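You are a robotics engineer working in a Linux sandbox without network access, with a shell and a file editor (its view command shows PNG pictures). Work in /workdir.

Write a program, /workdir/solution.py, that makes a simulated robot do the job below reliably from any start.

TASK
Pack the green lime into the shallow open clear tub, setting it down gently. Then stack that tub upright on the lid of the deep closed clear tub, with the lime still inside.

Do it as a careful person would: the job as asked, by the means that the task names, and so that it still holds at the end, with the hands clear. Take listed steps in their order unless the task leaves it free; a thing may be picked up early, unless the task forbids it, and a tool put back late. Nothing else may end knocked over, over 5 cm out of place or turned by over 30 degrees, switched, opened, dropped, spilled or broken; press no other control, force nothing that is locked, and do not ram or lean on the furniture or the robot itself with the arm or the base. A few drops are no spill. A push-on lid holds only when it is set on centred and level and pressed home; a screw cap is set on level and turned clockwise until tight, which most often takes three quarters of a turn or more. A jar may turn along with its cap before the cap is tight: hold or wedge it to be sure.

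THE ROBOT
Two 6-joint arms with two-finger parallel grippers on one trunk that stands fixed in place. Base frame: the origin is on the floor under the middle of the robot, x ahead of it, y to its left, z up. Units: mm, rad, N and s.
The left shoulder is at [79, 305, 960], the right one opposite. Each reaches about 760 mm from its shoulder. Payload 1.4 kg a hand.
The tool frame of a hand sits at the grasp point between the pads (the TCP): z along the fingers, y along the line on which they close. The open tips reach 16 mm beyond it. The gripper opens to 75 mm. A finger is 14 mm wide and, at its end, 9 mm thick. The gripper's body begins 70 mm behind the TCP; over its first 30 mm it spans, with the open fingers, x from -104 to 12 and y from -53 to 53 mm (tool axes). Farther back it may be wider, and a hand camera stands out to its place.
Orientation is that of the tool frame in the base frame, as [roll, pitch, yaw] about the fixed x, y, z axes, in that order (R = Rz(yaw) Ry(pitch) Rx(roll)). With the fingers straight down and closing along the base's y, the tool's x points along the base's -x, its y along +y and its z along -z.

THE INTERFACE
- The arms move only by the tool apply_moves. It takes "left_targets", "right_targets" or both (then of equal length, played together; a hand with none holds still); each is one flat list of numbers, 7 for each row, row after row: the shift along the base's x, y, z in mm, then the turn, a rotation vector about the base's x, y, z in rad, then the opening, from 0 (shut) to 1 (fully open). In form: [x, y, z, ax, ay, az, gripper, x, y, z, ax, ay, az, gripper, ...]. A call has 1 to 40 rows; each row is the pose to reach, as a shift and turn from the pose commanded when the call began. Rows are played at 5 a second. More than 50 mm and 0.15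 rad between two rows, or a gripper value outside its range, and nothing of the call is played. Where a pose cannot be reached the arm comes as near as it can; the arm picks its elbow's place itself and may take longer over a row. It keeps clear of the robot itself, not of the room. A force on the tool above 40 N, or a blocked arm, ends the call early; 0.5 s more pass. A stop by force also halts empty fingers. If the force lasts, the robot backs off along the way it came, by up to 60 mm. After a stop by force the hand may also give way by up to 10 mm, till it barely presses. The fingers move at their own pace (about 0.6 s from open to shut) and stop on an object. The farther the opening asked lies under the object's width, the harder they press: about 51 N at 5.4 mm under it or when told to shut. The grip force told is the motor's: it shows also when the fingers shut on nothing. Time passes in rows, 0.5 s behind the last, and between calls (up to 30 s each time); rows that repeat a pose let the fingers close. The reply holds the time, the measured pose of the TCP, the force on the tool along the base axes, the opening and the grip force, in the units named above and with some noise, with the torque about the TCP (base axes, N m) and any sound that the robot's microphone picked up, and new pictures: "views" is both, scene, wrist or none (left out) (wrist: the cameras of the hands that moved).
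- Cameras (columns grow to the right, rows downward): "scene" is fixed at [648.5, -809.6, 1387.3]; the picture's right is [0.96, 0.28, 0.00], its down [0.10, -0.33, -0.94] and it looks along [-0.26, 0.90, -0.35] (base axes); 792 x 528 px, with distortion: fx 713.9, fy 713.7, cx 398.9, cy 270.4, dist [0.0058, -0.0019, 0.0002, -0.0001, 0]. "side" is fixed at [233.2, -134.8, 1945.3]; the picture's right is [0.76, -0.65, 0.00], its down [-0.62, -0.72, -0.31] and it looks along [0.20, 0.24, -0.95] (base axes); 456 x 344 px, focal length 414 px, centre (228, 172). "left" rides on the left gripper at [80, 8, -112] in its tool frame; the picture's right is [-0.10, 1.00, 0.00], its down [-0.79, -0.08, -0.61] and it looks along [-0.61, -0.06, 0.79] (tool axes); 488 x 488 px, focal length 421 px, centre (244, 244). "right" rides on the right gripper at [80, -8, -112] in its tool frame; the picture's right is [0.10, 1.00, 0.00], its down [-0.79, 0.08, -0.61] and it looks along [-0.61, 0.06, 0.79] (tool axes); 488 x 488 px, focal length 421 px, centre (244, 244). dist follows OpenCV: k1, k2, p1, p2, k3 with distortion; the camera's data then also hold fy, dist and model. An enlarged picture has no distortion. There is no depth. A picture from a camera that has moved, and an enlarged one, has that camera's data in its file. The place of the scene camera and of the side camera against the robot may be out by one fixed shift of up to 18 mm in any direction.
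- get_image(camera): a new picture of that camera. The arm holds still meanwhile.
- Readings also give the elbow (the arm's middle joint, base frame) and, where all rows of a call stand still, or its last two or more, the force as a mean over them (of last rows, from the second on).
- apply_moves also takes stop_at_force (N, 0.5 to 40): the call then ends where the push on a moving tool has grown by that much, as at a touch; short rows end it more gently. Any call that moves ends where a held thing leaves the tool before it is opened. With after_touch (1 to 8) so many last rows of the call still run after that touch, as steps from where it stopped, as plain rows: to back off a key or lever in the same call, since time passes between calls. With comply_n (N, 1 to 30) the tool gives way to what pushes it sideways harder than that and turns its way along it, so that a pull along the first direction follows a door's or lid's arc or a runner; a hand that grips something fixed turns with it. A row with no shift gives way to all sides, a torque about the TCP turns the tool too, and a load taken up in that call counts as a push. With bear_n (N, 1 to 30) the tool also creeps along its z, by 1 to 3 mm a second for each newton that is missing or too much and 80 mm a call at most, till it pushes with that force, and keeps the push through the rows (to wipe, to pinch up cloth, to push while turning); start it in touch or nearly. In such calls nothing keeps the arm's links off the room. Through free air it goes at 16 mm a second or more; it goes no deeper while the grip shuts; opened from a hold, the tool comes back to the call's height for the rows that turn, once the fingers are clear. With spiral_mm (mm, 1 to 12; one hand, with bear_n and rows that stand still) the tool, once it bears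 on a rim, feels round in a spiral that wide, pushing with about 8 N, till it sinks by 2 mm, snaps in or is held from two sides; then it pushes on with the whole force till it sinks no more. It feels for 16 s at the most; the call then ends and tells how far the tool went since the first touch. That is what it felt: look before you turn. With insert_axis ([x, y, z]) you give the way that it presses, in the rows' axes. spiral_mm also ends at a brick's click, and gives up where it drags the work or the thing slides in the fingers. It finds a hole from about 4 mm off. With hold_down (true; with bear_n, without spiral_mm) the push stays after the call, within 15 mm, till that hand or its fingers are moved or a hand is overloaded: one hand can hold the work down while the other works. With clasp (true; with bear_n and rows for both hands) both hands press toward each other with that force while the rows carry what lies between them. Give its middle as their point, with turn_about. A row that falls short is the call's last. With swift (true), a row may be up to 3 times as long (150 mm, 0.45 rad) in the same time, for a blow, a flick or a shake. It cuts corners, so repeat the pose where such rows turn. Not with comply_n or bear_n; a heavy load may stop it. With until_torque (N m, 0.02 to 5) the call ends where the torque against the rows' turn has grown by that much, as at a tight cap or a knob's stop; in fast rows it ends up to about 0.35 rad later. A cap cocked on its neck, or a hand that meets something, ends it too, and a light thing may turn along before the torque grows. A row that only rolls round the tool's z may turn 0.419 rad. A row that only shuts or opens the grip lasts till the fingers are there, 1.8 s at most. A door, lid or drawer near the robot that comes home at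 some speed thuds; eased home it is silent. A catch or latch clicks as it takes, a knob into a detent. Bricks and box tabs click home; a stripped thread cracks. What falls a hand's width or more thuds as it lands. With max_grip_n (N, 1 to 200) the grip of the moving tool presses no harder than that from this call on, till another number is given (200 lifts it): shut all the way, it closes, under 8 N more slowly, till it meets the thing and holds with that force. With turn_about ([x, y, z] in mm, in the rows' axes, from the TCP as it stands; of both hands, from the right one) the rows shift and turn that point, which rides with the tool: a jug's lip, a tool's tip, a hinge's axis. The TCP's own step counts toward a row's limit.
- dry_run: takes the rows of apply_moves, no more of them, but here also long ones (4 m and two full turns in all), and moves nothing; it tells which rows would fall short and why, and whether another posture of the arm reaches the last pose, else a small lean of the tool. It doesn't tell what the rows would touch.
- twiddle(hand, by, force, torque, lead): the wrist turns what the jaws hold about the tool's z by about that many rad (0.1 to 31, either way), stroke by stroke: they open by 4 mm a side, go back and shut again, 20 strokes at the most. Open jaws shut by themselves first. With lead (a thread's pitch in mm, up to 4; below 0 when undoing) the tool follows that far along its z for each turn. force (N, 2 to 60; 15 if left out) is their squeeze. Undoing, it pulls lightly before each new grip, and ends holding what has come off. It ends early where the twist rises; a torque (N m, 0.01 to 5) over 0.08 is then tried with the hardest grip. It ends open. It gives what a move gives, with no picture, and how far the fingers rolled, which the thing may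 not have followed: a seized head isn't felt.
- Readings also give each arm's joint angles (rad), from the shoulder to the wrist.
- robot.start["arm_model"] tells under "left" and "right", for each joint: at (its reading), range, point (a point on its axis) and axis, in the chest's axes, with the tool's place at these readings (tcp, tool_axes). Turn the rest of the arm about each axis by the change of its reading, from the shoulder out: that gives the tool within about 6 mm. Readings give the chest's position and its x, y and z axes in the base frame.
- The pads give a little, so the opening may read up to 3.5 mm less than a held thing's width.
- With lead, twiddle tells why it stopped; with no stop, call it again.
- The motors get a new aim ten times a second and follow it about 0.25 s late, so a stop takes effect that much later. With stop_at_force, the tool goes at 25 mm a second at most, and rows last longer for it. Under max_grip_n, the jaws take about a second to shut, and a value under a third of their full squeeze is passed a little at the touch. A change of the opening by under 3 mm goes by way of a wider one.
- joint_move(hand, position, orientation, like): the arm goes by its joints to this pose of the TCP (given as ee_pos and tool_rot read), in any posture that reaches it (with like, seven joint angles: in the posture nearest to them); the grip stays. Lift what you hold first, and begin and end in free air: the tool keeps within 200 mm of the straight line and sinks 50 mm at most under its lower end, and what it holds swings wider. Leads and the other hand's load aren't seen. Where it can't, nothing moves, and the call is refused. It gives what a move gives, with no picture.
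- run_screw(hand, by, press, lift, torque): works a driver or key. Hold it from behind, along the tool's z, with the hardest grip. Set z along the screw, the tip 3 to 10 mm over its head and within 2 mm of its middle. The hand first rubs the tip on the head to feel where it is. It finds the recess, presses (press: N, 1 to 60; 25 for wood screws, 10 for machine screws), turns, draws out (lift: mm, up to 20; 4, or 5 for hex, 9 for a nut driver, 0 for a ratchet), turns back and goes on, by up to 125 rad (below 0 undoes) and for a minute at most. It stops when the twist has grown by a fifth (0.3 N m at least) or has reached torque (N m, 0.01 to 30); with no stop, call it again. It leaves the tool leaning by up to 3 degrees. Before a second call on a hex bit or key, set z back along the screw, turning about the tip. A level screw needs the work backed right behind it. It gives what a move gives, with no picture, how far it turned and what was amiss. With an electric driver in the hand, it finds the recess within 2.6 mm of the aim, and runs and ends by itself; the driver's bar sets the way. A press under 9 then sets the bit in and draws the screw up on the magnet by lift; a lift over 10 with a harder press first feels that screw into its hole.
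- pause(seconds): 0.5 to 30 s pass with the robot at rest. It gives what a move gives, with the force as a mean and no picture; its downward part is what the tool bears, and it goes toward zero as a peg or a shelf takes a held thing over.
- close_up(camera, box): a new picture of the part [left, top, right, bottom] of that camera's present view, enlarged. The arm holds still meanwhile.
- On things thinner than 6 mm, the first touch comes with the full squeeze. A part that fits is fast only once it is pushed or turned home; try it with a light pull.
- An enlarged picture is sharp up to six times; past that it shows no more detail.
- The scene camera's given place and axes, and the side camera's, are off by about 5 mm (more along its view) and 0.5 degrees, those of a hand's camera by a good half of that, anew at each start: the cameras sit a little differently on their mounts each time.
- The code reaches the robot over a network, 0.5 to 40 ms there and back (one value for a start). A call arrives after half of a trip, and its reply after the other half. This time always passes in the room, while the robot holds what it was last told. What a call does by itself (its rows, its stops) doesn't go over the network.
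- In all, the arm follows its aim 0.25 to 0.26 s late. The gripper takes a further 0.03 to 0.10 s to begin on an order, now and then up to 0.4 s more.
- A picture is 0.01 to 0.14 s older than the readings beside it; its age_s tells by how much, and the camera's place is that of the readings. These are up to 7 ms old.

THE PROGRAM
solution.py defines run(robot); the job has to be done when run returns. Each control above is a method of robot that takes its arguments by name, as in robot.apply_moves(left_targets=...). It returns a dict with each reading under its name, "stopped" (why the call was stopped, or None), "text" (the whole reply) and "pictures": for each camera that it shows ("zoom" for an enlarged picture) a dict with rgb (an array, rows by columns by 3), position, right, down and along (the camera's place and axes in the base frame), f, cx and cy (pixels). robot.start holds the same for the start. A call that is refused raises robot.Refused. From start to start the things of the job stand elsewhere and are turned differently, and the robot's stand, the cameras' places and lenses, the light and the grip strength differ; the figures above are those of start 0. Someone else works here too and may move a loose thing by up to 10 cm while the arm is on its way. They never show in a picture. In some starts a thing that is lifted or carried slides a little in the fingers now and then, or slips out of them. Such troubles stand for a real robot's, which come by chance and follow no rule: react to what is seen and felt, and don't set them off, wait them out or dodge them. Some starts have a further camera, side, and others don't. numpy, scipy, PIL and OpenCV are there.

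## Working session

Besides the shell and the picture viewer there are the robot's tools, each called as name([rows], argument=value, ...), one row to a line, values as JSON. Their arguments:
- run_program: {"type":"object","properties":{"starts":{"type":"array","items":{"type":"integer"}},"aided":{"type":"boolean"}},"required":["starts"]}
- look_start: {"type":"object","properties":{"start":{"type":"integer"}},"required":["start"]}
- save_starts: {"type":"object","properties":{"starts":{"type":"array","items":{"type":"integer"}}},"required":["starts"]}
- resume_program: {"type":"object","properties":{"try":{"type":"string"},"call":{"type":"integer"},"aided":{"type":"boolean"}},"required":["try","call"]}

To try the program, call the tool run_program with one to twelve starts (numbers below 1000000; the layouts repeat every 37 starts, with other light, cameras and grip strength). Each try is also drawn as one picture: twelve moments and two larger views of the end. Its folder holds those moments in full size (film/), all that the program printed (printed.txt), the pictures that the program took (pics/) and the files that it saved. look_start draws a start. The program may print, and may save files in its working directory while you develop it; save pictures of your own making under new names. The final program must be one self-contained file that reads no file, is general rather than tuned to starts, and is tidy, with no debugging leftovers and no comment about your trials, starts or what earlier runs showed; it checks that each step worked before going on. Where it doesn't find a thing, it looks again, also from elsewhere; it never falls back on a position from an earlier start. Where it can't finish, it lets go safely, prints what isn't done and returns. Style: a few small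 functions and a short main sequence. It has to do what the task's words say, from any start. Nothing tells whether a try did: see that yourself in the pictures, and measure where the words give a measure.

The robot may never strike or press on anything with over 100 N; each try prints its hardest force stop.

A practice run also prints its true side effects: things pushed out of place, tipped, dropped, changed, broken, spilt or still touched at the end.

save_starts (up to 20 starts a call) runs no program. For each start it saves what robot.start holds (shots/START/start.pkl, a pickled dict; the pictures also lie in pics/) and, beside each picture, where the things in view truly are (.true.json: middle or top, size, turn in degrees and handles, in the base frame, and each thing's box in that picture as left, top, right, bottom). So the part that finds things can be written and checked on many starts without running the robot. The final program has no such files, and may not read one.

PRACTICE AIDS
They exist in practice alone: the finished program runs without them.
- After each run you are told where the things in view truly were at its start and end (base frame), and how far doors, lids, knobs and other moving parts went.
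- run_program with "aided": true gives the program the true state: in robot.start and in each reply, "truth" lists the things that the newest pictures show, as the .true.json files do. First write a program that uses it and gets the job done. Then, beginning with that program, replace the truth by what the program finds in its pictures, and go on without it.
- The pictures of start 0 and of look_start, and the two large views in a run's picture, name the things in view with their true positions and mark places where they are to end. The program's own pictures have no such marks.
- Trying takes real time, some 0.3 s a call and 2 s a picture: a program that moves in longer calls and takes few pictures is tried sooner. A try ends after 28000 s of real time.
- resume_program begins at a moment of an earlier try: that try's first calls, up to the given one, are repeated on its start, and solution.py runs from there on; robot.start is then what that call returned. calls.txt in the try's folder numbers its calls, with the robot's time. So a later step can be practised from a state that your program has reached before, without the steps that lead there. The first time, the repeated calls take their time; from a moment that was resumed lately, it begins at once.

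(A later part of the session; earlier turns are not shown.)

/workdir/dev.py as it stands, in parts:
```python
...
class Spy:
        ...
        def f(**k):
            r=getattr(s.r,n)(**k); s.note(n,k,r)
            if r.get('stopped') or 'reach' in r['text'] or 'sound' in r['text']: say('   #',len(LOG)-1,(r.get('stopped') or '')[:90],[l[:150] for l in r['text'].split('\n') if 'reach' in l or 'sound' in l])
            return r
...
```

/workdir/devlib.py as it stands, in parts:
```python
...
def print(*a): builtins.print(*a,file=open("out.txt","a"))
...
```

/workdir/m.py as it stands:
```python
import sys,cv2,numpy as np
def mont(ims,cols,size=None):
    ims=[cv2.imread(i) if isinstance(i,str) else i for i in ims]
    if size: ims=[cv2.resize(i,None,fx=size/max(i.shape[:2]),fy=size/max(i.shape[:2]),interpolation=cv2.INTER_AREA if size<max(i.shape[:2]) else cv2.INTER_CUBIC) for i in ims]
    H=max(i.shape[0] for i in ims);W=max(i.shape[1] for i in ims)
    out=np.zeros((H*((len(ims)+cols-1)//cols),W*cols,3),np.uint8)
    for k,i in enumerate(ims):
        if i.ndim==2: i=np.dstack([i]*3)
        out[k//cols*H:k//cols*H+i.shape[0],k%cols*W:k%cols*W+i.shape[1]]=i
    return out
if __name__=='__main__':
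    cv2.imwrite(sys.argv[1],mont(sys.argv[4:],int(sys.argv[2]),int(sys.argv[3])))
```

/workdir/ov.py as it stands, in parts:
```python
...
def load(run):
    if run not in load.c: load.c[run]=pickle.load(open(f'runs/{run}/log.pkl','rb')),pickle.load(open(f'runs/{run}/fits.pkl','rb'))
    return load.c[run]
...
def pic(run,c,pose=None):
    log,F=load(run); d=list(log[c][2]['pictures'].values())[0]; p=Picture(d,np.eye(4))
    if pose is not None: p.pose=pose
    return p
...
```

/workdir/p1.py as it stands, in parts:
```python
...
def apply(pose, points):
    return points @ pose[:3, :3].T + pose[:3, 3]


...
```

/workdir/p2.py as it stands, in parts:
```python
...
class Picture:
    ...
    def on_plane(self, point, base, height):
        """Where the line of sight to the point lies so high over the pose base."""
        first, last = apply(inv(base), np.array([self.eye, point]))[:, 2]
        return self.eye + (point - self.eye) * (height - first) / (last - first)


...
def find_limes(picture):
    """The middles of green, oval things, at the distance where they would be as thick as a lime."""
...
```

```bash
cd /workdir; cat dev.py dev2.py lg.py ov.py b.sh; ls; ls runs | tail -30
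```

```text
# ---- dev hooks
import pickle,builtins
np.set_printoptions(suppress=True,linewidth=200,precision=1)
def say(*a): builtins.print(*a,file=open("out.txt","a"))
LOG=[]; TRUTH={}
MODEL={'left': {'at': [-0.26913, 0.12479, 0.0, 2.0731, 0.94527, 1.57917, -0.2721], 'range': [[-2.58309, 3.01942], [-1.53589, 2.05949], [0.0, 0.0], [0.03491, 3.05433], [-1.53589, 1.53589], [0.03491, 3.10669], [-2.05949, 2.05949]], 'point': [[60.0, 300.0, -40.9], [79.3, 305.3, 0.0], [79.3, 305.3, 0.0], [111.0, 314.0, 261.9], [336.2, 376.1, 166.8], [374.1, 386.6, 92.7], [335.9, 376.4, 57.5]], 'axis': [[0.0, 0.0, -1.0], [-0.2659, 0.964, 0.0], [0.0, 0.0, 0.0], [-0.2659, 0.964, 0.0], [-0.2659, 0.964, 0.0], [0.964, 0.2659, -0.0015], [0.0037, -0.0077, 1.0]], 'slides': [False, False, False, False, False, False, False], 'tcp': [291.4, 377.5, -73.4], 'tool_axes': [[-1.0, 0.0029, 0.0037], [0.003, 1.0, 0.0077], [-0.0037, 0.0077, -1.0]]}, 'right': {'at': [-0.26983, 0.12846, 0.0, 2.07764, 0.93253, 1.57533, -0.28239], 'range': [[-2.58309, 3.01942], [-1.53589, 2.05949], [0.0, 0.0], [0.03491, 3.05433], [-1.53589, 1.53589], [0.03491, 3.10669], [-2.05949, 2.05949]], 'point': [[60.0, -300.0, -40.9], [79.3, -305.3, 0.0], [79.3, -305.3, 0.0], [111.9, -314.3, 261.8], [336.2, -376.4, 164.7], [374.5, -387.0, 90.9], [336.5, -376.6, 55.4]], 'axis': [[0.0, 0.0, 1.0], [0.2665, 0.9638, 0.0], [0.0, 0.0, 0.0], [0.2665, 0.9638, 0.0], [0.2665, 0.9638, 0.0], [-0.9638, 0.2665, -0.0029], [0.0016, -0.0052, -1.0]], 'slides': [False, False, False, False, False, False, False], 'tcp': [292.7, -377.9, -75.6], 'tool_axes': [[-0.9999, -0.0127, -0.0016], [-0.0127, 0.9999, -0.0052], [0.0016, -0.0052, -1.0]]}}
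class Spy:
    def __init__(s,r): s.r=r; s.start=dict(r.start); s.start.setdefault('arm_model',MODEL); s.Refused=r.Refused; s.note('start',{},r.start)
    def note(s,n,k,r):
        LOG.append((n,k,r))
        for t in r.get('truth',[]): TRUTH[t['name']]=t
    def __getattr__(s,n):
        def f(**k):
            r=getattr(s.r,n)(**k); s.note(n,k,r)
            if r.get('stopped') or 'reach' in r['text'] or 'sound' in r['text']: say('   #',len(LOG)-1,(r.get('stopped') or '')[:90],[l[:150] for l in r['text'].split('\n') if 'reach' in l or 'sound' in l])
            return r
        return f
def tr(n): return np.array(TRUTH[n]['centre'])
def show(tag,*names):
    say(len(LOG)-1,tag,*[f"{n} {tr(n)} y{TRUTH[n].get('yaw')} t{TRUTH[n].get('tilt')} |" for n in names or ('lime','leaf tub')])
def run(robot):
    try: main(Spy(robot))
    finally: pickle.dump(LOG,open('log.pkl','wb'))

_ft=find_tub
def find_tub(picture,shape,guess,spread=30,any_yaw=False):
    r=_ft(picture,shape,guess,spread,any_yaw)
    n='leaf tub' if shape is Shallow else 'clear tub'; t=TRUTH.get(n); d=''
    if t and r is not None: d=f"true {t['centre']} y{t['yaw']} t{t.get('tilt')} err {apply(r,UP*(32.5 if shape is Shallow else 50))-t['centre']} slant {slant(r):.1f}"
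    say(' ',len(LOG)-1,shape.name[:4],f'{find_tub.score:.2f}','NONE' if r is None else '',f'sp{spread}',d)
    FITS.append((len(LOG)-1,picture.pose.copy(),shape.name,guess,spread,any_yaw,r,find_tub.score))
    return r
FITS=[]
def run(robot):
    try: main(Spy(robot))
    finally: pickle.dump(LOG,open('log.pkl','wb')); pickle.dump(FITS,open('fits.pkl','wb')); say('END',len(LOG)-1,[r['time'] for n,k,r in LOG if 'time' in r][-1])
import pickle,sys,numpy as np
np.set_printoptions(suppress=True,linewidth=200,precision=1)
log=pickle.load(open(sys.argv[1]+'/log.pkl','rb'))
for i in range(int(sys.argv[2]),min(len(log),int(sys.argv[3])+1)):
    n,k,r=log[i]; s=[x for x in('left','right') if x+'_targets' in k]; o=''
    if s: s=s[0]; o=f"{s} rows {len(k[s+'_targets'])//7} {np.array(r[s+'_ee_pos'])} gap {r[s+'_finger_gap']} F {np.array(r[s+'_contact_force'])} t {r['time']} {(r['stopped'] or '')[:60]}"
    else: o=str(k)
    print(i,o,*[f"{t['name']} {t['centre']} t{t.get('tilt')}" for t in r.get('truth',[]) if t['name'] in('lime','leaf tub')])
# overlay fits: python ov.py run:call ...
import pickle,cv2,numpy as np,sys
from m import mont
from tp import *
def load(run):
    if run not in load.c: load.c[run]=pickle.load(open(f'runs/{run}/log.pkl','rb')),pickle.load(open(f'runs/{run}/fits.pkl','rb'))
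    return load.c[run]
load.c={}
def pic(run,c,pose=None):
    log,F=load(run); d=list(log[c][2]['pictures'].values())[0]; p=Picture(d,np.eye(4))
    if pose is not None: p.pose=pose
    return p
def over(p,items,text=''):
    im=np.ascontiguousarray(p.rgb[:,:,::-1]).astype(np.uint8)
    for sh,r in items:
        if r is not None:
            for u in p.project(apply(r,sh.outline(apply(inv(r),p.eye))[0])): cv2.circle(im,(int(u.real),int(u.imag)),1,(0,0,255),-1)
    cv2.putText(im,text,(5,475),0,.6,(0,255,255),2); return im
if __name__=='__main__':
  ims=[]
  for a in sys.argv[1:]:
    run,cs=a.split(':')
    for c in map(int,cs.split(',')):
        fs=[f for f in load(run)[1] if f[0]==c]; p=pic(run,c,fs[0][1] if fs else None)
        ims.append(over(p,[(Deep if f[2][0]=='d' else Shallow,f[6]) for f in fs],f"{run[4:]} {c} "+' '.join(f'{f[2][0]}{f[7]:.2f}' for f in fs)))
  cv2.imwrite('my/a.png',mont(ims,4))
cat p1.py p2.py p3.py p4.py dev.py dev2.py > solution.py; python -m pyflakes solution.py 2>/dev/null | head; python -c "import solution"
a1.py
a2.py
a3.py
a4.py
a5.py
a6.py
b.sh
data.py
data2.py
dev.py
dev2.py
devlib.py
e1.py
e2.py
e3.py
e4.py
e5.py
e6.py
e7.py
e8.py
fit0.py
fit1.py
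fit2.py
fr.py
fr2.py
kin.py
lg.py
m.py
mont.py
my
obs.py
old
ov.py
p1.py
p2.py
p3.py
p4.py
pics
runs
shots
solution.py
start0
t.py
t2.py
tab.py
tp.py
tp2.py
tv.py
vis.py
011_start10
011_start11
011_start12
011_start13
011_start2
011_start3
011_start4
011_start5
012_start11
013_start3
014_start3
015_start3
016_start5
017_start2
018_start0
018_start12
018_start8
019_start0
019_start1
019_start12
019_start2
019_start3
019_start9
020_start9
021_start1
021_start11
021_start13
021_start22
021_start5
021_start9
```

```bash
cd /workdir; python ov.py 021_start9:4,7,9,18 021_start5:4 021_start22:98,102,104; cat runs/021_start9/out.txt | head -40; cat runs/021_start5/out.txt
```

```text
  4 deep 0.47  sp130 true [590.0, 230.0, 950.0] y-90.0 t0 err [-19.    4.3   0.2] slant 10.3
  7 deep 0.24 NONE sp30 
  9 deep 0.29  sp130 true [590.0, 230.0, 950.0] y-90.0 t0 err [ -43.5 -167.5   46.7] slant 8.1
  11 deep 0.25 NONE sp30 
  13 deep 0.32  sp130 true [590.0, 230.0, 950.0] y-90.0 t0 err [-102.7  194.1   30.5] slant 31.5
  15 deep 0.22 NONE sp30 
  18 deep 0.36  sp130 true [590.0, 230.0, 950.0] y-90.0 t0 err [ -20.6 -197.6  -36.6] slant 20.0
  20 deep 0.35  sp30 true [590.0, 230.0, 950.0] y-90.0 t0 err [ -53.4 -209.6   -8.5] slant 4.7
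  22 shal 0.75  sp130 true [522.0, 22.0, 932.0] y-174.0 t0 err [ -4.  -12.8  -5. ] slant 4.8
round [539.8   4.6 900. ] [528.2  21.5 900. ] 0.005728740307783448 None
  33 shal 0.51  sp130 true [522.0, 22.0, 932.0] y-174.0 t0 err [4.5 2.  2.1] slant 0.1
  35 shal 0.35  sp15 true [522.0, 22.0, 932.0] y-174.0 t0 err [9.9 4.7 0.9] slant 1.8
   put lag 2.4
  42 deep 0.34  sp130 true [590.0, 230.0, 950.0] y-90.0 t0 err [ -33.3 -191.7  -23. ] slant 10.6
  44 deep 0.24 NONE sp30 
  47 deep 0.38  sp130 true [590.0, 230.0, 950.0] y-90.0 t0 err [132.2  89.7 -19.9] slant 32.9
  49 deep 0.22 NONE sp30 
  51 deep 0.31  sp130 true [590.0, 230.0, 950.0] y-90.0 t0 err [ -52.4 -161.    16.2] slant 4.8
  54 shal 0.71  sp130 true [524.0, 26.0, 932.0] y-172.0 t0 err [  7.5 -39.1 -35.9] slant 10.4
round [536.5  52.9 900. ] [533.6  25.2 900. ] 0.05762418956048659 [-0.1  0.1 27. ]
TROUBLE 54 no hand can take the shallow tub from where it is
  57 deep 0.35  sp130 true [590.0, 230.0, 950.0] y-90.0 t0 err [ -52.8 -194.6    3.5] slant 7.6
  59 shal 0.73  sp130 true [524.0, 26.0, 932.0] y-172.0 t0 err [  1.5 -30.3 -43.8] slant 7.9
round [562.1  28.2 900. ] [533.2  24.9 900. ] 0.025207506532410353 [-0.1  0.  27. ]
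TROUBLE 59 no hand can take the shallow tub from where it is
  62 deep 0.34  sp130 true [590.0, 230.0, 950.0] y-90.0 t0 err [ -58.3 -199.9   -0.3] slant 5.2
  64 shal 0.76  sp130 true [524.0, 26.0, 932.0] y-172.0 t0 err [ 14.9 -16.6  -6.5] slant 5.0
round [548.5  21.9 900. ] [530.2  23.8 900. ] 0.0065122606149204025 [-0.1 -0.2 27. ]
TROUBLE 64 no hand can take the shallow tub from where it is
  67 deep 0.41  sp130 true [590.0, 230.0, 950.0] y-90.0 t0 err [ -39.5 -197.7  -31.2] slant 30.6
  69 shal 0.76  sp130 true [524.0, 26.0, 932.0] y-172.0 t0 err [ 7.  -2.3  1.1] slant 0.2
round [574.7  40.2 875.7] [530.4  23.6 900. ] 0.0 [-0.1 -0.  27. ]
TROUBLE 69 no hand can take the shallow tub from where it is
  72 deep 0.44  sp130 true [590.0, 230.0, 950.0] y-90.0 t0 err [ -40.6 -197.2  -33.7] slant 27.9
  74 shal 0.75  sp130 true [524.0, 26.0, 932.0] y-172.0 t0 err [ 6.1 -2.3  1.1] slant 0.1
round [572.   39.2 872.1] [530.1  23.4 900. ] 0.0 [-0.1 -0.1 27. ]
TROUBLE 74 no hand can take the shallow tub from where it is
  77 deep 0.43  sp130 true [590.0, 230.0, 950.0] y-90.0 t0 err [ -40.2 -195.7  -36.4] slant 28.2
  79 shal 0.76  sp130 true [524.0, 26.0, 932.0] y-172.0 t0 err [ 6.6 -2.7 -0. ] slant 0.0
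round [572.5  40.7 869.6] [530.6  23.2 900. ] 0.0 [-0.  -0.1 27. ]
  4 deep 0.44  sp130 true [540.0, 230.0, 950.0] y-90.0 t0 err [-15.4  12.7   4.7] slant 13.5
  7 shal 0.56  sp130 true [482.0, -53.0, 932.0] y24.0 t0 err [-0.4 -0.2  2.6] slant 0.7
  9 shal 0.75  sp30 true [482.0, -53.0, 932.0] y24.0 t0 err [-1.2 -1.5  0.6] slant 0.6
round [513.  243.6 906. ] [482.2 -54.8 900. ] 8.537736462515945e-06 None
  20 shal 0.51  sp130 true [482.0, -53.0, 932.0] y24.0 t0 err [-0.4 -0.4 -0.5] slant 0.1
  22 shal 0.35  sp15 true [482.0, -53.0, 932.0] y24.0 t0 err [-1.3  1.2  1.2] slant 0.2
   put lag -3.3
  29 deep 0.49  sp130 true [540.0, 230.0, 950.0] y-90.0 t0 err [ -0.9   5.8 -20. ] slant 1.5
  32 shal 0.74  sp130 true [482.0, -53.0, 932.0] y24.0 t0 err [-1.3 -0.3 -0.2] slant 0.2
round [539.5 229.8 900. ] [481.4 -53.1 900. ] 0.0 [ 0.3 -0.6 27. ]
   plan left [28.  68.6 40.9] [ 539.5  229.8 1015. ] (0, 0)
  34 shal 0.66  sp40 true [482.0, -53.0, 932.0] y24.0 t0 err [ 4.9 -2.6  3.8] slant 0.8
  36 shal 0.52  sp40 true [482.0, -53.0, 932.0] y24.0 t0 err [ 8.5 -0.3 16.2] slant 1.5
  38 shal 0.71  sp30 true [482.0, -53.0, 932.0] y24.0 t0 err [ 2.3 -4.3  0.2] slant 0.1
  42 shal 0.67  sp30 true [478.0, -48.0, 945.0] y25.0 t4 err [ 2.4 -4.4 -0.1] slant 3.6
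   held off 3.7 ang 0.8
  44 shal 0.55  sp30 true [482.0, -56.0, 1087.0] y24.0 t0 err [ 2.8 -4.1 -0.4] slant 0.0
   held off 2.8 ang 0.3
  47 deep 0.50  sp130 true [540.0, 230.0, 950.0] y-90.0 t0 err [ 2.9 -1.7  3.4] slant 0.8
  48 shal 0.58  sp40 true [533.0, 236.0, 1088.0] y1.0 t1 err [ 1.9 -1.1 -0.6] slant 0.9
  48 deep 0.52  sp15 true [540.0, 230.0, 950.0] y-90.0 t0 err [ 1.5  1.4 -0.2] slant 0.3
   seat along -4.6 across -5.7 gap 40.2 ang 2.4 lime [ 2.2  5.  27. ] seen True
  50 shal 0.60  sp40 true [538.0, 231.0, 1057.0] y-1.0 t1 err [ 2.4  0.8 -0.7] slant 0.1
  50 deep 0.45  sp15 true [540.0, 230.0, 950.0] y-90.0 t0 err [0.6 0.5 2.1] slant 1.5
   seat along -4.2 across -0.2 gap 6.7 ang 1.8 lime [ 1.5  3.6 27. ] seen True
  52 shal 0.62  sp40 true [541.0, 226.0, 1048.0] y0.0 t1 err [ 2.3  0.4 -1.2] slant 1.2
  52 deep 0.46  sp15 true [540.0, 230.0, 950.0] y-90.0 t0 err [ 1.5 -0.7  3.9] slant 0.6
   seat along 2.0 across 2.7 gap -4.7 ang 1.6 lime [ 0.  -0.6 27. ] seen True
  54 shal 0.62  sp40 true [537.0, 226.0, 1057.0] y-2.0 t1 err [ 2.3 -0.1 -0.7] slant 0.6
  54 deep 0.47  sp15 true [540.0, 230.0, 950.0] y-90.0 t0 err [ 0.1 -2.9  8.9] slant 2.5
   seat along -1.7 across -0.7 gap -0.0 ang 2.0 lime [ 0.2 -0.7 27. ] seen True
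  56 shal 0.61  sp40 true [537.0, 225.0, 1048.0] y-2.0 t1 err [ 2.3  0.9 -0.2] slant 2.4
  56 deep 0.51  sp15 true [540.0, 230.0, 950.0] y-90.0 t0 err [1.  0.5 1.9] slant 1.1
   seat along 2.5 across -2.3 gap -1.6 ang 1.6 lime [ 0.1 -1.2 27. ] seen True
  58 shal 0.61  sp40 true [539.0, 226.0, 1061.0] y-1.0 t0 err [ 1.7  0.2 -0.4] slant 1.2
  58 deep 0.49  sp15 true [540.0, 230.0, 950.0] y-90.0 t0 err [ 0.2 -0.1  2.8] slant 1.3
   seat along 1.9 across -0.0 gap 10.3 ang 0.9 lime [ 0.  -1.2 27. ] seen True
  60 shal 0.61  sp40 true [541.0, 229.0, 1047.0] y0.0 t0 err [2.  0.1 0.1] slant 1.3
  60 deep 0.50  sp15 true [540.0, 230.0, 950.0] y-90.0 t0 err [1.7 0.2 2.6] slant 1.7
   seat along -1.1 across 2.4 gap -3.0 ang 1.6 lime [ 0.2 -0.6 27. ] seen True
  62 shal 0.60  sp40 true [538.0, 228.0, 1054.0] y-1.0 t0 err [ 2.5  0.6 -0.7] slant 1.5
  62 deep 0.48  sp15 true [540.0, 230.0, 950.0] y-90.0 t0 err [ 0.  -2.6  8.3] slant 2.7
   seat along -4.8 across 0.8 gap -2.6 ang 1.3 lime [ 0.1 -0.8 27. ] seen True
  64 shal 0.62  sp40 true [536.0, 225.0, 1048.0] y-1.0 t2 err [ 2.5  0.5 -0.5] slant 3.0
  64 deep 0.51  sp15 true [540.0, 230.0, 950.0] y-90.0 t0 err [0.8 0.6 1.8] slant 1.2
   seat along 2.4 across -2.3 gap -1.7 ang 1.8 lime [ 0.1 -1.  27. ] seen True
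  66 shal 0.61  sp40 true [538.0, 224.0, 1057.0] y-1.0 t0 err [ 2.1  0.6 -0.4] slant 1.3
  66 deep 0.46  sp15 true [540.0, 230.0, 950.0] y-90.0 t0 err [1.1 1.2 0.9] slant 1.6
   seat along 4.2 across -1.4 gap 8.4 ang 1.4 lime [-0.  -1.1 27. ] seen True
   # 69  ['left hand out of reach, approached as far as the arm can: row 13 (row 13: the arm would meet the other arm; short by 17.0 mm and 0.017 rad)']
   # 70  ['left hand out of reach, approached as far as the arm can: row 1 (row 1: the arm would meet the other arm; short by 19.0 mm and 0.017 rad)']
   # 71  ['left hand out of reach, approached as far as the arm can: row 1 (row 1: the arm would meet the other arm; short by 19.0 mm and 0.017 rad)']
   # 72  ['left hand out of reach, approached as far as the arm can: row 1 (row 1: the arm would meet the other arm; short by 9.0 mm and 0.017 rad)']
TROUBLE 72 row 1 steps farther than a row can; nothing moved
  77 deep 0.51  sp130 true [540.0, 231.0, 950.0] y-90.0 t0 err [  4.4   3.9 -10.6] slant 1.3
  80 shal 0.18 NONE sp130 
  82 shal 0.20 NONE sp130 
  84 shal 0.22 NONE sp130 
  87 shal 0.16 NONE sp130 
  90 shal 0.17 NONE sp130 
  93 shal 0.20 NONE sp130 
  96 shal 0.18 NONE sp130 
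  98 shal 0.18 NONE sp130 
  101 shal 0.17 NONE sp130 
  104 shal 0.12 NONE sp130 
  107 shal 0.17 NONE sp130 
  109 shal 0.14 NONE sp130 
TROUBLE 109 the shallow tub was not found
  112 deep 0.49  sp130 true [540.0, 231.0, 950.0] y-90.0 t0 err [ 6.9 12.3 14.2] slant 1.4
  115 shal 0.17 NONE sp130 
  117 shal 0.20 NONE sp130 
  119 shal 0.21 NONE sp130 
  122 shal 0.17 NONE sp130 
  125 shal 0.18 NONE sp130 
  128 shal 0.19 NONE sp130 
  131 shal 0.18 NONE sp130 
  133 shal 0.16 NONE sp130 
  136 shal 0.20 NONE sp130 
  139 shal 0.12 NONE sp130 
  142 shal 0.16 NONE sp130 
  145 shal 0.22 NONE sp130 
TROUBLE 145 the shallow tub was not found
  148 deep 0.50  sp130 true [540.0, 231.0, 950.0] y-90.0 t0 err [ 0.7 -0.5 -7.7] slant 1.3
  151 shal 0.17 NONE sp130 
  153 shal 0.20 NONE sp130 
  155 shal 0.21 NONE sp130 
  158 shal 0.16 NONE sp130 
  161 shal 0.18 NONE sp130 
  164 shal 0.19 NONE sp130 
  167 shal 0.22 NONE sp130 
  169 shal 0.18 NONE sp130 
  172 shal 0.16 NONE sp130 
  175 shal 0.12 NONE sp130 
  178 shal 0.17 NONE sp130 
  180 shal 0.24 NONE sp130 
TROUBLE 180 the shallow tub was not found
  183 deep 0.51  sp130 true [540.0, 231.0, 950.0] y-90.0 t0 err [12.5 10.9 26.5] slant 3.3
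  186 shal 0.17 NONE sp130 
  188 shal 0.20 NONE sp130 
  190 shal 0.23 NONE sp130 
  193 shal 0.17 NONE sp130 
  196 shal 0.17 NONE sp130 
  199 shal 0.18 NONE sp130 
  202 shal 0.19 NONE sp130 
  204 shal 0.18 NONE sp130 
  207 shal 0.15 NONE sp130 
  210 shal 0.12 NONE sp130 
  213 shal 0.12 NONE sp130 
  215 shal 0.22 NONE sp130 
TROUBLE 215 the shallow tub was not found
  218 deep 0.51  sp130 true [540.0, 231.0, 950.0] y-90.0 t0 err [2.  5.4 0.6] slant 0.3
  221 shal 0.18 NONE sp130 
  223 shal 0.21 NONE sp130 
  225 shal 0.19 NONE sp130 
  228 shal 0.17 NONE sp130 
  231 shal 0.18 NONE sp130 
  234 shal 0.19 NONE sp130 
  237 shal 0.18 NONE sp130 
  239 shal 0.15 NONE sp130 
  242 shal 0.16 NONE sp130 
  245 shal 0.12 NONE sp130 
  248 shal 0.15 NONE sp130 
  251 shal 0.14 NONE sp130 
TROUBLE 251 the shallow tub was not found
END 251 711.7
```

View /workdir/my/a.png

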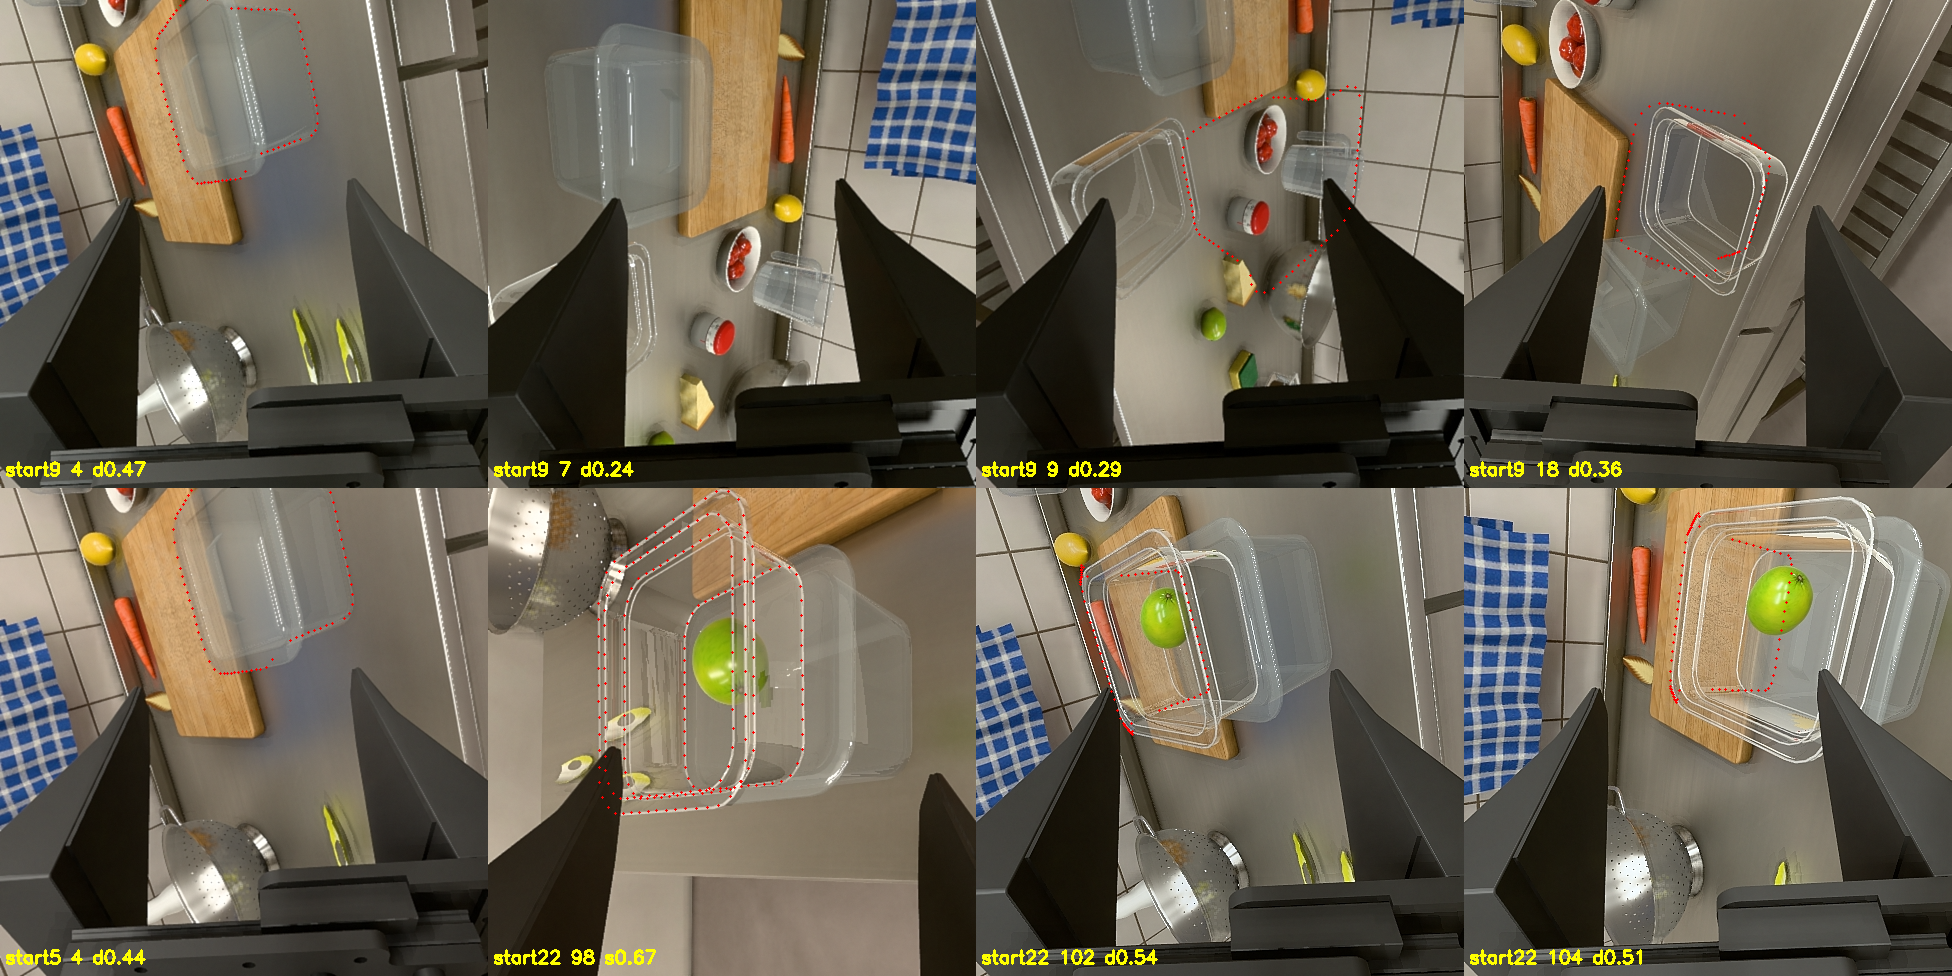

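```bash
cd /workdir; python lg.py runs/021_start5 64 77; tail -n +68 runs/021_start5/calls.txt | head -10 | cut -c1-300; python - <<'E'
import pickle,numpy as np
np.set_printoptions(suppress=True,linewidth=200,precision=3)
log=pickle.load(open('runs/021_start5/log.pkl','rb'))
for i in range(67,75):
    n,k,r=log[i]
    s=[x for x in k if 'targets' in x]
    if s:
        a=np.array(k[s[0]]).reshape(-1,7); print(i,s,a[0],a[-1],np.array(r['left_joint angles']))
print(log[69][2]['text'])
E
grep -n '#' runs/021_start11/out.txt | cut -c1-250; tail -22 runs/021_start22/out.txt | cut -c1-170 | head -5; grep -n "stack" runs/021_start22/out.txt
```

```text
64 {'camera': 'right', 'box': [37, 0, 385, 348]} lime [537.0, 227.0, 1043.0] t2 leaf tub [536.0, 225.0, 1048.0] t2
65 left rows 6 [ 575.   288.9 1060.2] gap 12.6 F [-5.3 -0.3 -3.5] t 160.2  lime [539.0, 226.0, 1052.0] t0 leaf tub [538.0, 224.0, 1057.0] t0
66 {'camera': 'right', 'box': [26, 0, 376, 350]} lime [539.0, 226.0, 1052.0] t0 leaf tub [538.0, 224.0, 1057.0] t0
67 left rows 6 [ 575.8  294.8 1052.2] gap 12.6 F [5.1 1.  1.6] t 164.1  lime [542.0, 231.0, 1042.0] t1 leaf tub [541.0, 230.0, 1048.0] t1
68 left rows 6 [ 567.4  300.2 1097.7] gap 12.6 F [-5.2 -0.7 -5.2] t 165.8  lime [534.0, 236.0, 1089.0] t1 leaf tub [532.0, 235.0, 1095.0] t1
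69 left rows 22 [ 517.9  133.  1094.7] gap 12.6 F [-4.9  2.2 -5.4] t 169.0  lime [500.0, 67.0, 1079.0] t4 leaf tub [499.0, 64.0, 1084.0] t4
70 left rows 14 [ 517.9  133.  1094.8] gap 12.6 F [-4.2  2.2 -5.6] t 169.7  lime [500.0, 67.0, 1079.0] t4 leaf tub [499.0, 64.0, 1084.0] t4
71 left rows 14 [ 518.   133.2 1094.9] gap 12.6 F [-7.4  5.1 -8.7] t 170.6  lime [500.0, 67.0, 1079.0] t4 leaf tub [500.0, 65.0, 1084.0] t4
72 left rows 40 [ 518.2  133.5 1095.2] gap 12.6 F [-4.6  1.8 -5.7] t 171.3  lime [501.0, 67.0, 1079.0] t4 leaf tub [500.0, 65.0, 1084.0] t4
73 left rows 17 [ 300.7  326.7 1133.1] gap 75.3 F [ 2.3 -0.9  0.9] t 175.3  lime [502.0, 15.0, 929.0] t152 leaf tub [543.0, 31.0, 970.0] t74
74 right rows 40 [ 301.2 -330.7 1127.2] gap 74.6 F [-1.3  0.4 -3.5] t 183.9  lime [502.0, 15.0, 929.0] t152 leaf tub [543.0, 31.0, 970.0] t74
75 right rows 1 [ 297.5 -329.9 1130.2] gap 74.6 F [ 1.7 -0.8  3.2] t 184.6  lime [502.0, 15.0, 929.0] t152 leaf tub [543.0, 31.0, 970.0] t74
76 left rows 18 [ 324.7  292.4 1162.9] gap 75.3 F [1.7 0.3 2.8] t 188.8  lime [502.0, 15.0, 929.0] t152 leaf tub [543.0, 31.0, 970.0] t74
77 {'camera': 'left'} lime [502.0, 15.0, 929.0] t152 leaf tub [543.0, 31.0, 970.0] t74
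68 165.8 s apply_moves
69 169.0 s apply_moves
70 169.7 s apply_moves
71 170.6 s apply_moves
72 171.3 s apply_moves
73 175.3 s apply_moves
74 183.9 s apply_moves
75 184.6 s apply_moves
76 188.8 s apply_moves
77 188.8 s get_image
67 ['left_targets'] [-1.899  3.165  7.326  0.012 -0.024  0.015  0.   ] [-2.205  6.779 -3.618  0.018 -0.03   0.031  0.   ] [-0.075  0.356  0.     1.339  0.578  1.353  0.176]
68 ['left_targets'] [ 0.845 -0.434  5.447 -0.013  0.019 -0.009  0.   ] [-6.173  3.675 41.404 -0.022  0.019 -0.006  0.   ] [-0.091  0.374  0.     1.127  0.782  1.335  0.176]
69 ['left_targets'] [ -5.558 -16.766   6.518   0.013  -0.017   0.021   0.   ] [ -81.346 -285.298   -1.874    0.071   -0.022    0.399    0.   ] [0.424 0.276 0.    1.262 0.775 1.936 0.606]
70 ['left_targets'] [ -2.157  -9.692 -15.593   0.004   0.006   0.017   0.   ] [ -38.683 -110.451 -136.326    0.039    0.015    0.196    0.   ] [0.424 0.276 0.    1.262 0.775 1.936 0.606]
71 ['left_targets'] [ -1.55  -10.07  -15.361   0.      0.003   0.017   0.   ] [ -30.348 -116.942 -132.826   -0.015   -0.03     0.197    0.   ] [0.424 0.283 0.    1.248 0.789 1.943 0.613]
72 ['left_targets'] [-2.076 -1.56  -8.97   0.006  0.014  0.004  0.   ] [ -27.581  -87.963 -128.831   -0.      -0.007    0.144    0.   ] [0.424 0.283 0.    1.246 0.789 1.943 0.613]
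73 ['left_targets'] [-19.891  18.377   5.332   0.017   0.022  -0.026   1.   ] [-224.828  198.421   24.847    0.236    0.229   -0.277    1.   ] [-0.162 -0.422  0.     1.628  1.23   1.463 -0.124]
74 ['right_targets'] [ -3.483 -15.19    5.273   0.051   0.007  -0.062   1.   ] [-134.371 -355.528  -65.661    1.189    0.619   -1.865    1.   ] [-0.162 -0.422  0.     1.63   1.23   1.463 -0.126]
time: 169.0
left_ee_pos: [517.9, 133.0, 1094.7]
left_tool_rot: [-2.803, 0.839, -2.646]
left_contact_force: [-4.9, 2.2, -5.4]
left_ft_torque: [0.15, -0.09, -0.06]
left_finger_gap: 12.6
left_grasp_force: 58.6
left_joint angles: [0.424, 0.276, 0.0, 1.262, 0.775, 1.936, 0.606]
left_elbow: [144.3, 260.2, 1212.1]
left hand out of reach, approached as far as the arm can: row 13 (row 13: the arm would meet the other arm; short by 17.0 mm and 0.017 rad)
right_ee_pos: [434.3, 24.6, 1195.3]
right_tool_rot: [-2.276, -0.122, -0.768]
right_contact_force: [0.6, -0.8, -0.6]
right_ft_torque: [0.06, 0.01, -0.03]
right_finger_gap: 74.6
right_grasp_force: 0.1
right_joint angles: [0.838, 0.291, 0.0, 0.969, 1.016, 1.677, -1.641]
right_elbow: [123.4, -228.3, 1212.8]
left joints allow a turn about the tool's z of: [0.0, -1.396]
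chest position: [-0.0, 0.1, 959.8]
chest axes: [[1.0, 0.0, 0.0], [0.0, 1.0, 0.0], [0.0, 0.0, 1.0]]
17:   # 46  ["left hand out of reach, approached as far as the arm can: row 1 (row 1: the arm can't take that pose from this posture; short by 0.0 mm and 0.07 rad)"]
30:   # 67  ['left hand out of reach, approached as far as the arm can: row 2 (row 2: the arm is stretched; short by 11.0 mm and 0.017 rad)']
  92 deep 0.55  sp15 true [540.0, 330.0, 950.0] y-90.0 t0 err [-9.1  4.2 -0.3] slant 0.1
   seat along 3.3 across 0.4 gap -3.7 ang 1.0 lime [-7.4 22.1 27. ] seen False
  97 deep 0.50  sp40 true [540.0, 330.0, 950.0] y-90.0 t0 err [-5.8  1.9 -3.6] slant 0.8
  98 shal 0.67  sp50 true [536.0, 330.0, 1047.0] y179.0 t2 err [-5.8  7.3 -2.8] slant 1.2
   stack [  2.5   1.7 111.8] 1.1950637942096078 None
50:   stack [  2.5   1.7 111.8] 1.1950637942096078 None
```

```bash
cd /workdir; cat runs/021_start11/out.txt | cut -c1-170 | sed -n 10,45p; python lg.py runs/021_start11 43 49;  python lg.py runs/021_start11 63 72; python - <<'E'
import pickle,numpy as np
np.set_printoptions(suppress=True,linewidth=200,precision=3)
log=pickle.load(open('runs/021_start11/log.pkl','rb'))
for i in [45,46,47,65,66,67,68,69]:
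    n,k,r=log[i]
    s=[x for x in k if 'targets' in x]
    if s:
        a=np.array(k[s[0]]).reshape(-1,7); print(i,s,a[0],a[-1],np.array(r['left_joint angles']))
E
```

```text
round [531. 285. 900.] [ 493.7 -105.4  900. ] 1.4787793334710982e-06 [ 3.9 -4.5 27. ]
   plan left [28.4 68.5 40.9] [ 531.  285. 1015.] (-25, 25)
  34 shal 0.73  sp40 true [496.0, -121.0, 932.0] y146.0 t0 err [ 4.8 -7.6 -2. ] slant 3.8
  36 shal 0.54  sp40 true [496.0, -121.0, 932.0] y146.0 t0 err [-3.6 -6.2  4.7] slant 0.3
  38 shal 0.79  sp30 true [496.0, -121.0, 932.0] y146.0 t0 err [-5.1  3.8  0.4] slant 0.1
  42 shal 0.77  sp30 true [487.0, -119.0, 933.0] y145.0 t0 err [-5.4  4.  -0.1] slant 0.3
   held off 24.7 ang 1.8
   # 46  ["left hand out of reach, approached as far as the arm can: row 1 (row 1: the arm can't take that pose from this posture; short by 0.0 mm and 0.07 rad)"]
TROUBLE 47 the tub slid in the fingers
  51 deep 0.51  sp130 true [540.0, 280.0, 950.0] y-90.0 t0 err [-10.5   4.8  -4.9] slant 0.2
  54 shal 0.70  sp130 true [497.0, -127.0, 932.0] y144.0 t0 err [ 1.7 24.5  7. ] slant 3.7
round [528.6 284.9 900. ] [ 495.4 -113.9  900. ] 0.0025781367328955476 [ 3.8 -4.2 27. ]
   plan left [28.3 68.5 40.9] [ 528.6  284.9 1015. ] (-25, 25)
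  56 shal 0.73  sp40 true [497.0, -127.0, 932.0] y144.0 t0 err [ 10.4 -10.8   1.8] slant 3.8
  58 shal 0.52  sp40 true [497.0, -127.0, 932.0] y144.0 t0 err [-3.4 -4.3  4.4] slant 0.4
  60 shal 0.79  sp30 true [497.0, -127.0, 932.0] y144.0 t0 err [-1.3 -2.   0.5] slant 0.1
  64 shal 0.74  sp30 true [494.0, -120.0, 949.0] y143.0 t2 err [-1.  -2.1  0.5] slant 2.1
   held off 3.0 ang 0.6
  66 shal 0.59  sp30 true [472.0, -101.0, 1063.0] y145.0 t1 err [-1.2 -1.3 -1.3] slant 0.5
   held off 9.4 ang 2.2
   # 67  ['left hand out of reach, approached as far as the arm can: row 2 (row 2: the arm is stretched; short by 11.0 mm and 0.017 rad)']
TROUBLE 73 the left hand did not get there
  77 deep 0.52  sp130 true [540.0, 280.0, 950.0] y-90.0 t0 err [-9.8  5.4 -3.7] slant 0.1
  80 shal 0.68  sp130 true [498.0, -128.0, 932.0] y143.0 t0 err [ 3.  21.1  7.1] slant 3.5
round [530.3 285.7 900. ] [ 498.1 -117.9  900. ] 0.0021733939710088493 [ 3.8 -4.1 27. ]
   plan left [33.6 68.7 40.9] [ 530.3  285.7 1015. ] (-30, 0)
  82 shal 0.73  sp40 true [498.0, -128.0, 932.0] y143.0 t0 err [14.1 -9.3  4. ] slant 3.6
  84 shal 0.51  sp40 true [498.0, -128.0, 932.0] y143.0 t0 err [-2.3 -5.5  5.7] slant 0.3
  86 shal 0.79  sp30 true [498.0, -128.0, 932.0] y143.0 t0 err [ 1.5 -4.1  0.7] slant 0.0
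  90 shal 0.74  sp30 true [493.0, -118.0, 946.0] y142.0 t3 err [ 1.6 -4.3  0.8] slant 3.1
   held off 4.5 ang 0.8
  92 shal 0.56  sp30 true [474.0, -126.0, 1077.0] y144.0 t4 err [ 2.1 -3.3  0.2] slant 3.9
   held off 8.9 ang 3.2
  95 deep 0.56  sp130 true [540.0, 280.0, 950.0] y-90.0 t0 err [-4.4  5.4 12.2] slant 4.1
  96 shal 0.58  sp40 true [531.0, 280.0, 1089.0] y180.0 t2 err [ 0.4 -4.2 -4.3] slant 3.2
  96 deep 0.60  sp15 true [540.0, 280.0, 950.0] y-90.0 t0 err [ -0.8 -11.6   0.2] slant 0.4
43 left rows 3 [550.2 -79.3 973.6] gap 12.9 F [-0.5 -0.9 -3.2] t 115.2  lime [488.0, -111.0, 928.0] t0 leaf tub [487.0, -119.0, 933.0] t0
44 left rows 3 [553.1 -86.  974.6] gap 12.9 F [ 3.5 -1.9  3.6] t 116.4  lime [494.0, -116.0, 929.0] t1 leaf tub [493.0, -123.0, 934.0] t1
45 left rows 10 [560.3 -88.2 971.6] gap 12.9 F [ 3.5 -2.9  6.1] t 118.9  lime [498.0, -120.0, 929.0] t1 leaf tub [497.0, -127.0, 934.0] t1
46 left rows 8 [560.2 -88.6 973.5] gap 17.1 F [ 0.8 -1.7  0.5] t 120.5  lime [498.0, -120.0, 927.0] t0 leaf tub [497.0, -127.0, 932.0] t0
47 left rows 13 [ 480.2   -9.1 1022.2] gap 42.0 F [ 3.9 -3.   0.8] t 123.7  lime [498.0, -120.0, 927.0] t0 leaf tub [497.0, -127.0, 932.0] t0
48 left rows 23 [ 297.9  329.5 1129.3] gap 75.0 F [ 0.9 -1.  -1.4] t 128.8  lime [498.0, -120.0, 927.0] t0 leaf tub [497.0, -127.0, 932.0] t0
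49 right rows 29 [ 297.2 -329.7 1125. ] gap 75.0 F [0.5 0.3 0.7] t 135.2  lime [498.0, -120.0, 927.0] t0 leaf tub [497.0, -127.0, 932.0] t0
63 left rows 5 [554.3 -86.8 968. ] gap 13.0 F [-6.7  4.3 -3.9] t 178.3  lime [496.0, -113.0, 944.0] t2 leaf tub [494.0, -120.0, 949.0] t2
64 {'camera': 'right', 'box': [79, 0, 403, 324]} lime [496.0, -113.0, 944.0] t2 leaf tub [494.0, -120.0, 949.0] t2
65 left rows 14 [ 534.3  -67.4 1070.2] gap 13.0 F [ 2.6 -2.1 -4.9] t 182.5  lime [473.0, -93.0, 1057.0] t1 leaf tub [472.0, -101.0, 1063.0] t1
66 {'camera': 'right', 'box': [0, 0, 368, 368]} lime [473.0, -93.0, 1058.0] t1 leaf tub [472.0, -101.0, 1063.0] t1
67 left rows 24 [ 550.   -38.6 1103.9] gap 13.0 F [-0.4  0.3  0.2] t 184.5  lime [491.0, -68.0, 1074.0] t2 leaf tub [489.0, -75.0, 1080.0] t2
68 left rows 5 [ 530.1  -69.8 1063.2] gap 13.0 F [-6.7  5.7 -5.6] t 186.0  lime [469.0, -92.0, 1024.0] t6 leaf tub [468.0, -100.0, 1029.0] t6
69 left rows 10 [553.8 -84.9 971.3] gap 13.1 F [-8.2  5.  -3. ] t 188.7  lime [497.0, -109.0, 943.0] t3 leaf tub [495.0, -117.0, 948.0] t3
70 left rows 3 [556.4 -91.9 965.5] gap 13.1 F [ 2.1 -0.5 -0.7] t 189.8  lime [501.0, -115.0, 936.0] t3 leaf tub [500.0, -122.0, 941.0] t3
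71 left rows 8 [556.2 -94.5 958. ] gap 13.1 F [ 6.4 -4.3  1. ] t 191.9  lime [499.0, -120.0, 930.0] t2 leaf tub [498.0, -127.0, 935.0] t2
72 left rows 8 [558.7 -95.9 960.6] gap 42.1 F [ 0.6  0.4 -1.9] t 194.2  lime [500.0, -120.0, 927.0] t0 leaf tub [498.0, -128.0, 932.0] t0
45 ['left_targets'] [ 0.822  1.14  -3.976  0.001  0.001  0.002  0.   ] [  2.22    6.026 -31.74    0.005   0.007   0.011   0.   ] [0.597 0.778 0.    1.082 0.284 1.388 0.216]
46 ['left_targets'] [0.    0.    0.    0.    0.    0.    0.221] [0.   0.   0.   0.   0.   0.   0.56] [0.597 0.777 0.    1.082 0.283 1.388 0.216]
47 ['left_targets'] [-6.479  7.145 21.486 -0.008 -0.025 -0.007  0.56 ] [-78.121  78.174  83.63   -0.001  -0.015  -0.007   0.56 ] [0.548 0.284 0.    1.642 0.206 1.347 0.185]
65 ['left_targets'] [-1.97   1.493 25.208 -0.02  -0.019  0.007  0.   ] [-20.983  19.925 133.647  -0.044  -0.054   0.029   0.   ] [0.597 0.965 0.    0.237 1.058 1.393 0.185]
67 ['left_targets'] [ 8.564 17.832 12.437 -0.012 -0.017  0.011  0.   ] [ 23.624 420.138  28.884  -0.014  -0.02    0.578   0.   ] [0.538 0.897 0.    0.269 1.026 1.374 0.176]
68 ['left_targets'] [ -5.557 -12.871 -26.377   0.032   0.051  -0.005   0.   ] [-16.764 -31.47  -48.396   0.061   0.087  -0.03    0.   ] [0.606 0.871 0.    0.449 0.955 1.403 0.188]
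69 ['left_targets'] [ 5.821 -0.488  3.984 -0.024 -0.031 -0.011  0.   ] [ 26.738 -14.567 -93.606  -0.026  -0.021  -0.03    0.   ] [0.597 0.836 0.    0.915 0.492 1.374 0.18 ]
```

```bash
cd /workdir; cat tp.py | head -40; cat > t3.py <<'E'
from ov import *
p=pic('021_start22',98,[f for f in load('021_start22')[1] if f[0]==98][0][1])
tub=[f for f in load('021_start22')[1] if f[0]==98][0][6]
for l in find_limes(p):
    ly=p.on_plane(l,tub,27); print(l,ly,apply(inv(tub),ly),np.linalg.norm(l-ly)/np.linalg.norm(l-p.eye))
print(find_limes.info)
cv2.imwrite('my/b.png',cv2.resize(p.rgb[100:260,170:330,::-1].astype(np.uint8),None,fx=4,fy=4))
E
python t3.py
```

```text
import pickle,glob,json,time,types,sys
exec(open('p1.py').read()+open('p2.py').read()+open('p3.py').read())
np.set_printoptions(suppress=True,linewidth=200,precision=1)
def truth(s):
    T={}
    for f in glob.glob(f'shots/{s}/pics/*.true.json'):
        j=json.load(open(f)); j=j if isinstance(j,list) else j.get('things',j)
        for t in j: T[t['name']]=t
    return T
def desc(p,tub):
    g,goal,pull=p; G=goal@g
    return f"grip {(G-goal)[:3,3].round()} tilt {round(np.degrees(np.arccos(-G[2,2])))} az {round(heading(G[:3,2]))} pull {pull} swing {angle(goal,tub):.0f}"
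if __name__=='__main__':
  for s in range(int(sys.argv[1]),37,2):
    T=truth(s); st=pickle.load(open(f'shots/{s}/start.pkl','rb')); left,right=[Arm(types.SimpleNamespace(start=st),h) for h in('left','right')]
    tub=frame(np.r_[T['leaf tub']['centre'][:2],900],turn('z',T['leaf tub']['yaw'])); deep=frame(np.r_[T['clear tub']['centre'][:2],900],turn('z',-90)); lime=np.array([0,0,27.])
    t0=time.time(); p=plan_carry(left,tub,lime,lid_goals(deep),deep)
    if p: print(s,tub[:2,3],deep[:2,3],desc(p,tub),round(time.time()-t0,1)); continue
    for a in (left,right):
        p=plan_carry(a,tub,lime,handy_goals(deep),deep)
        if p:
            q=plan_carry(left,p[1],lime,lid_goals(deep),deep); print(s,tub[:2,3],deep[:2,3],'TWO',a.side,desc(p,tub),'then',q and desc(q,p[1]),round(time.time()-t0,1))
        else: print(s,'none',a.side)
[1020.5 1523.3  -83.5] [ 529.3  285.  1038.9] [ 1.6 52.2 27. ] 0.8220790402691639
[np.float64(0.58)]
```

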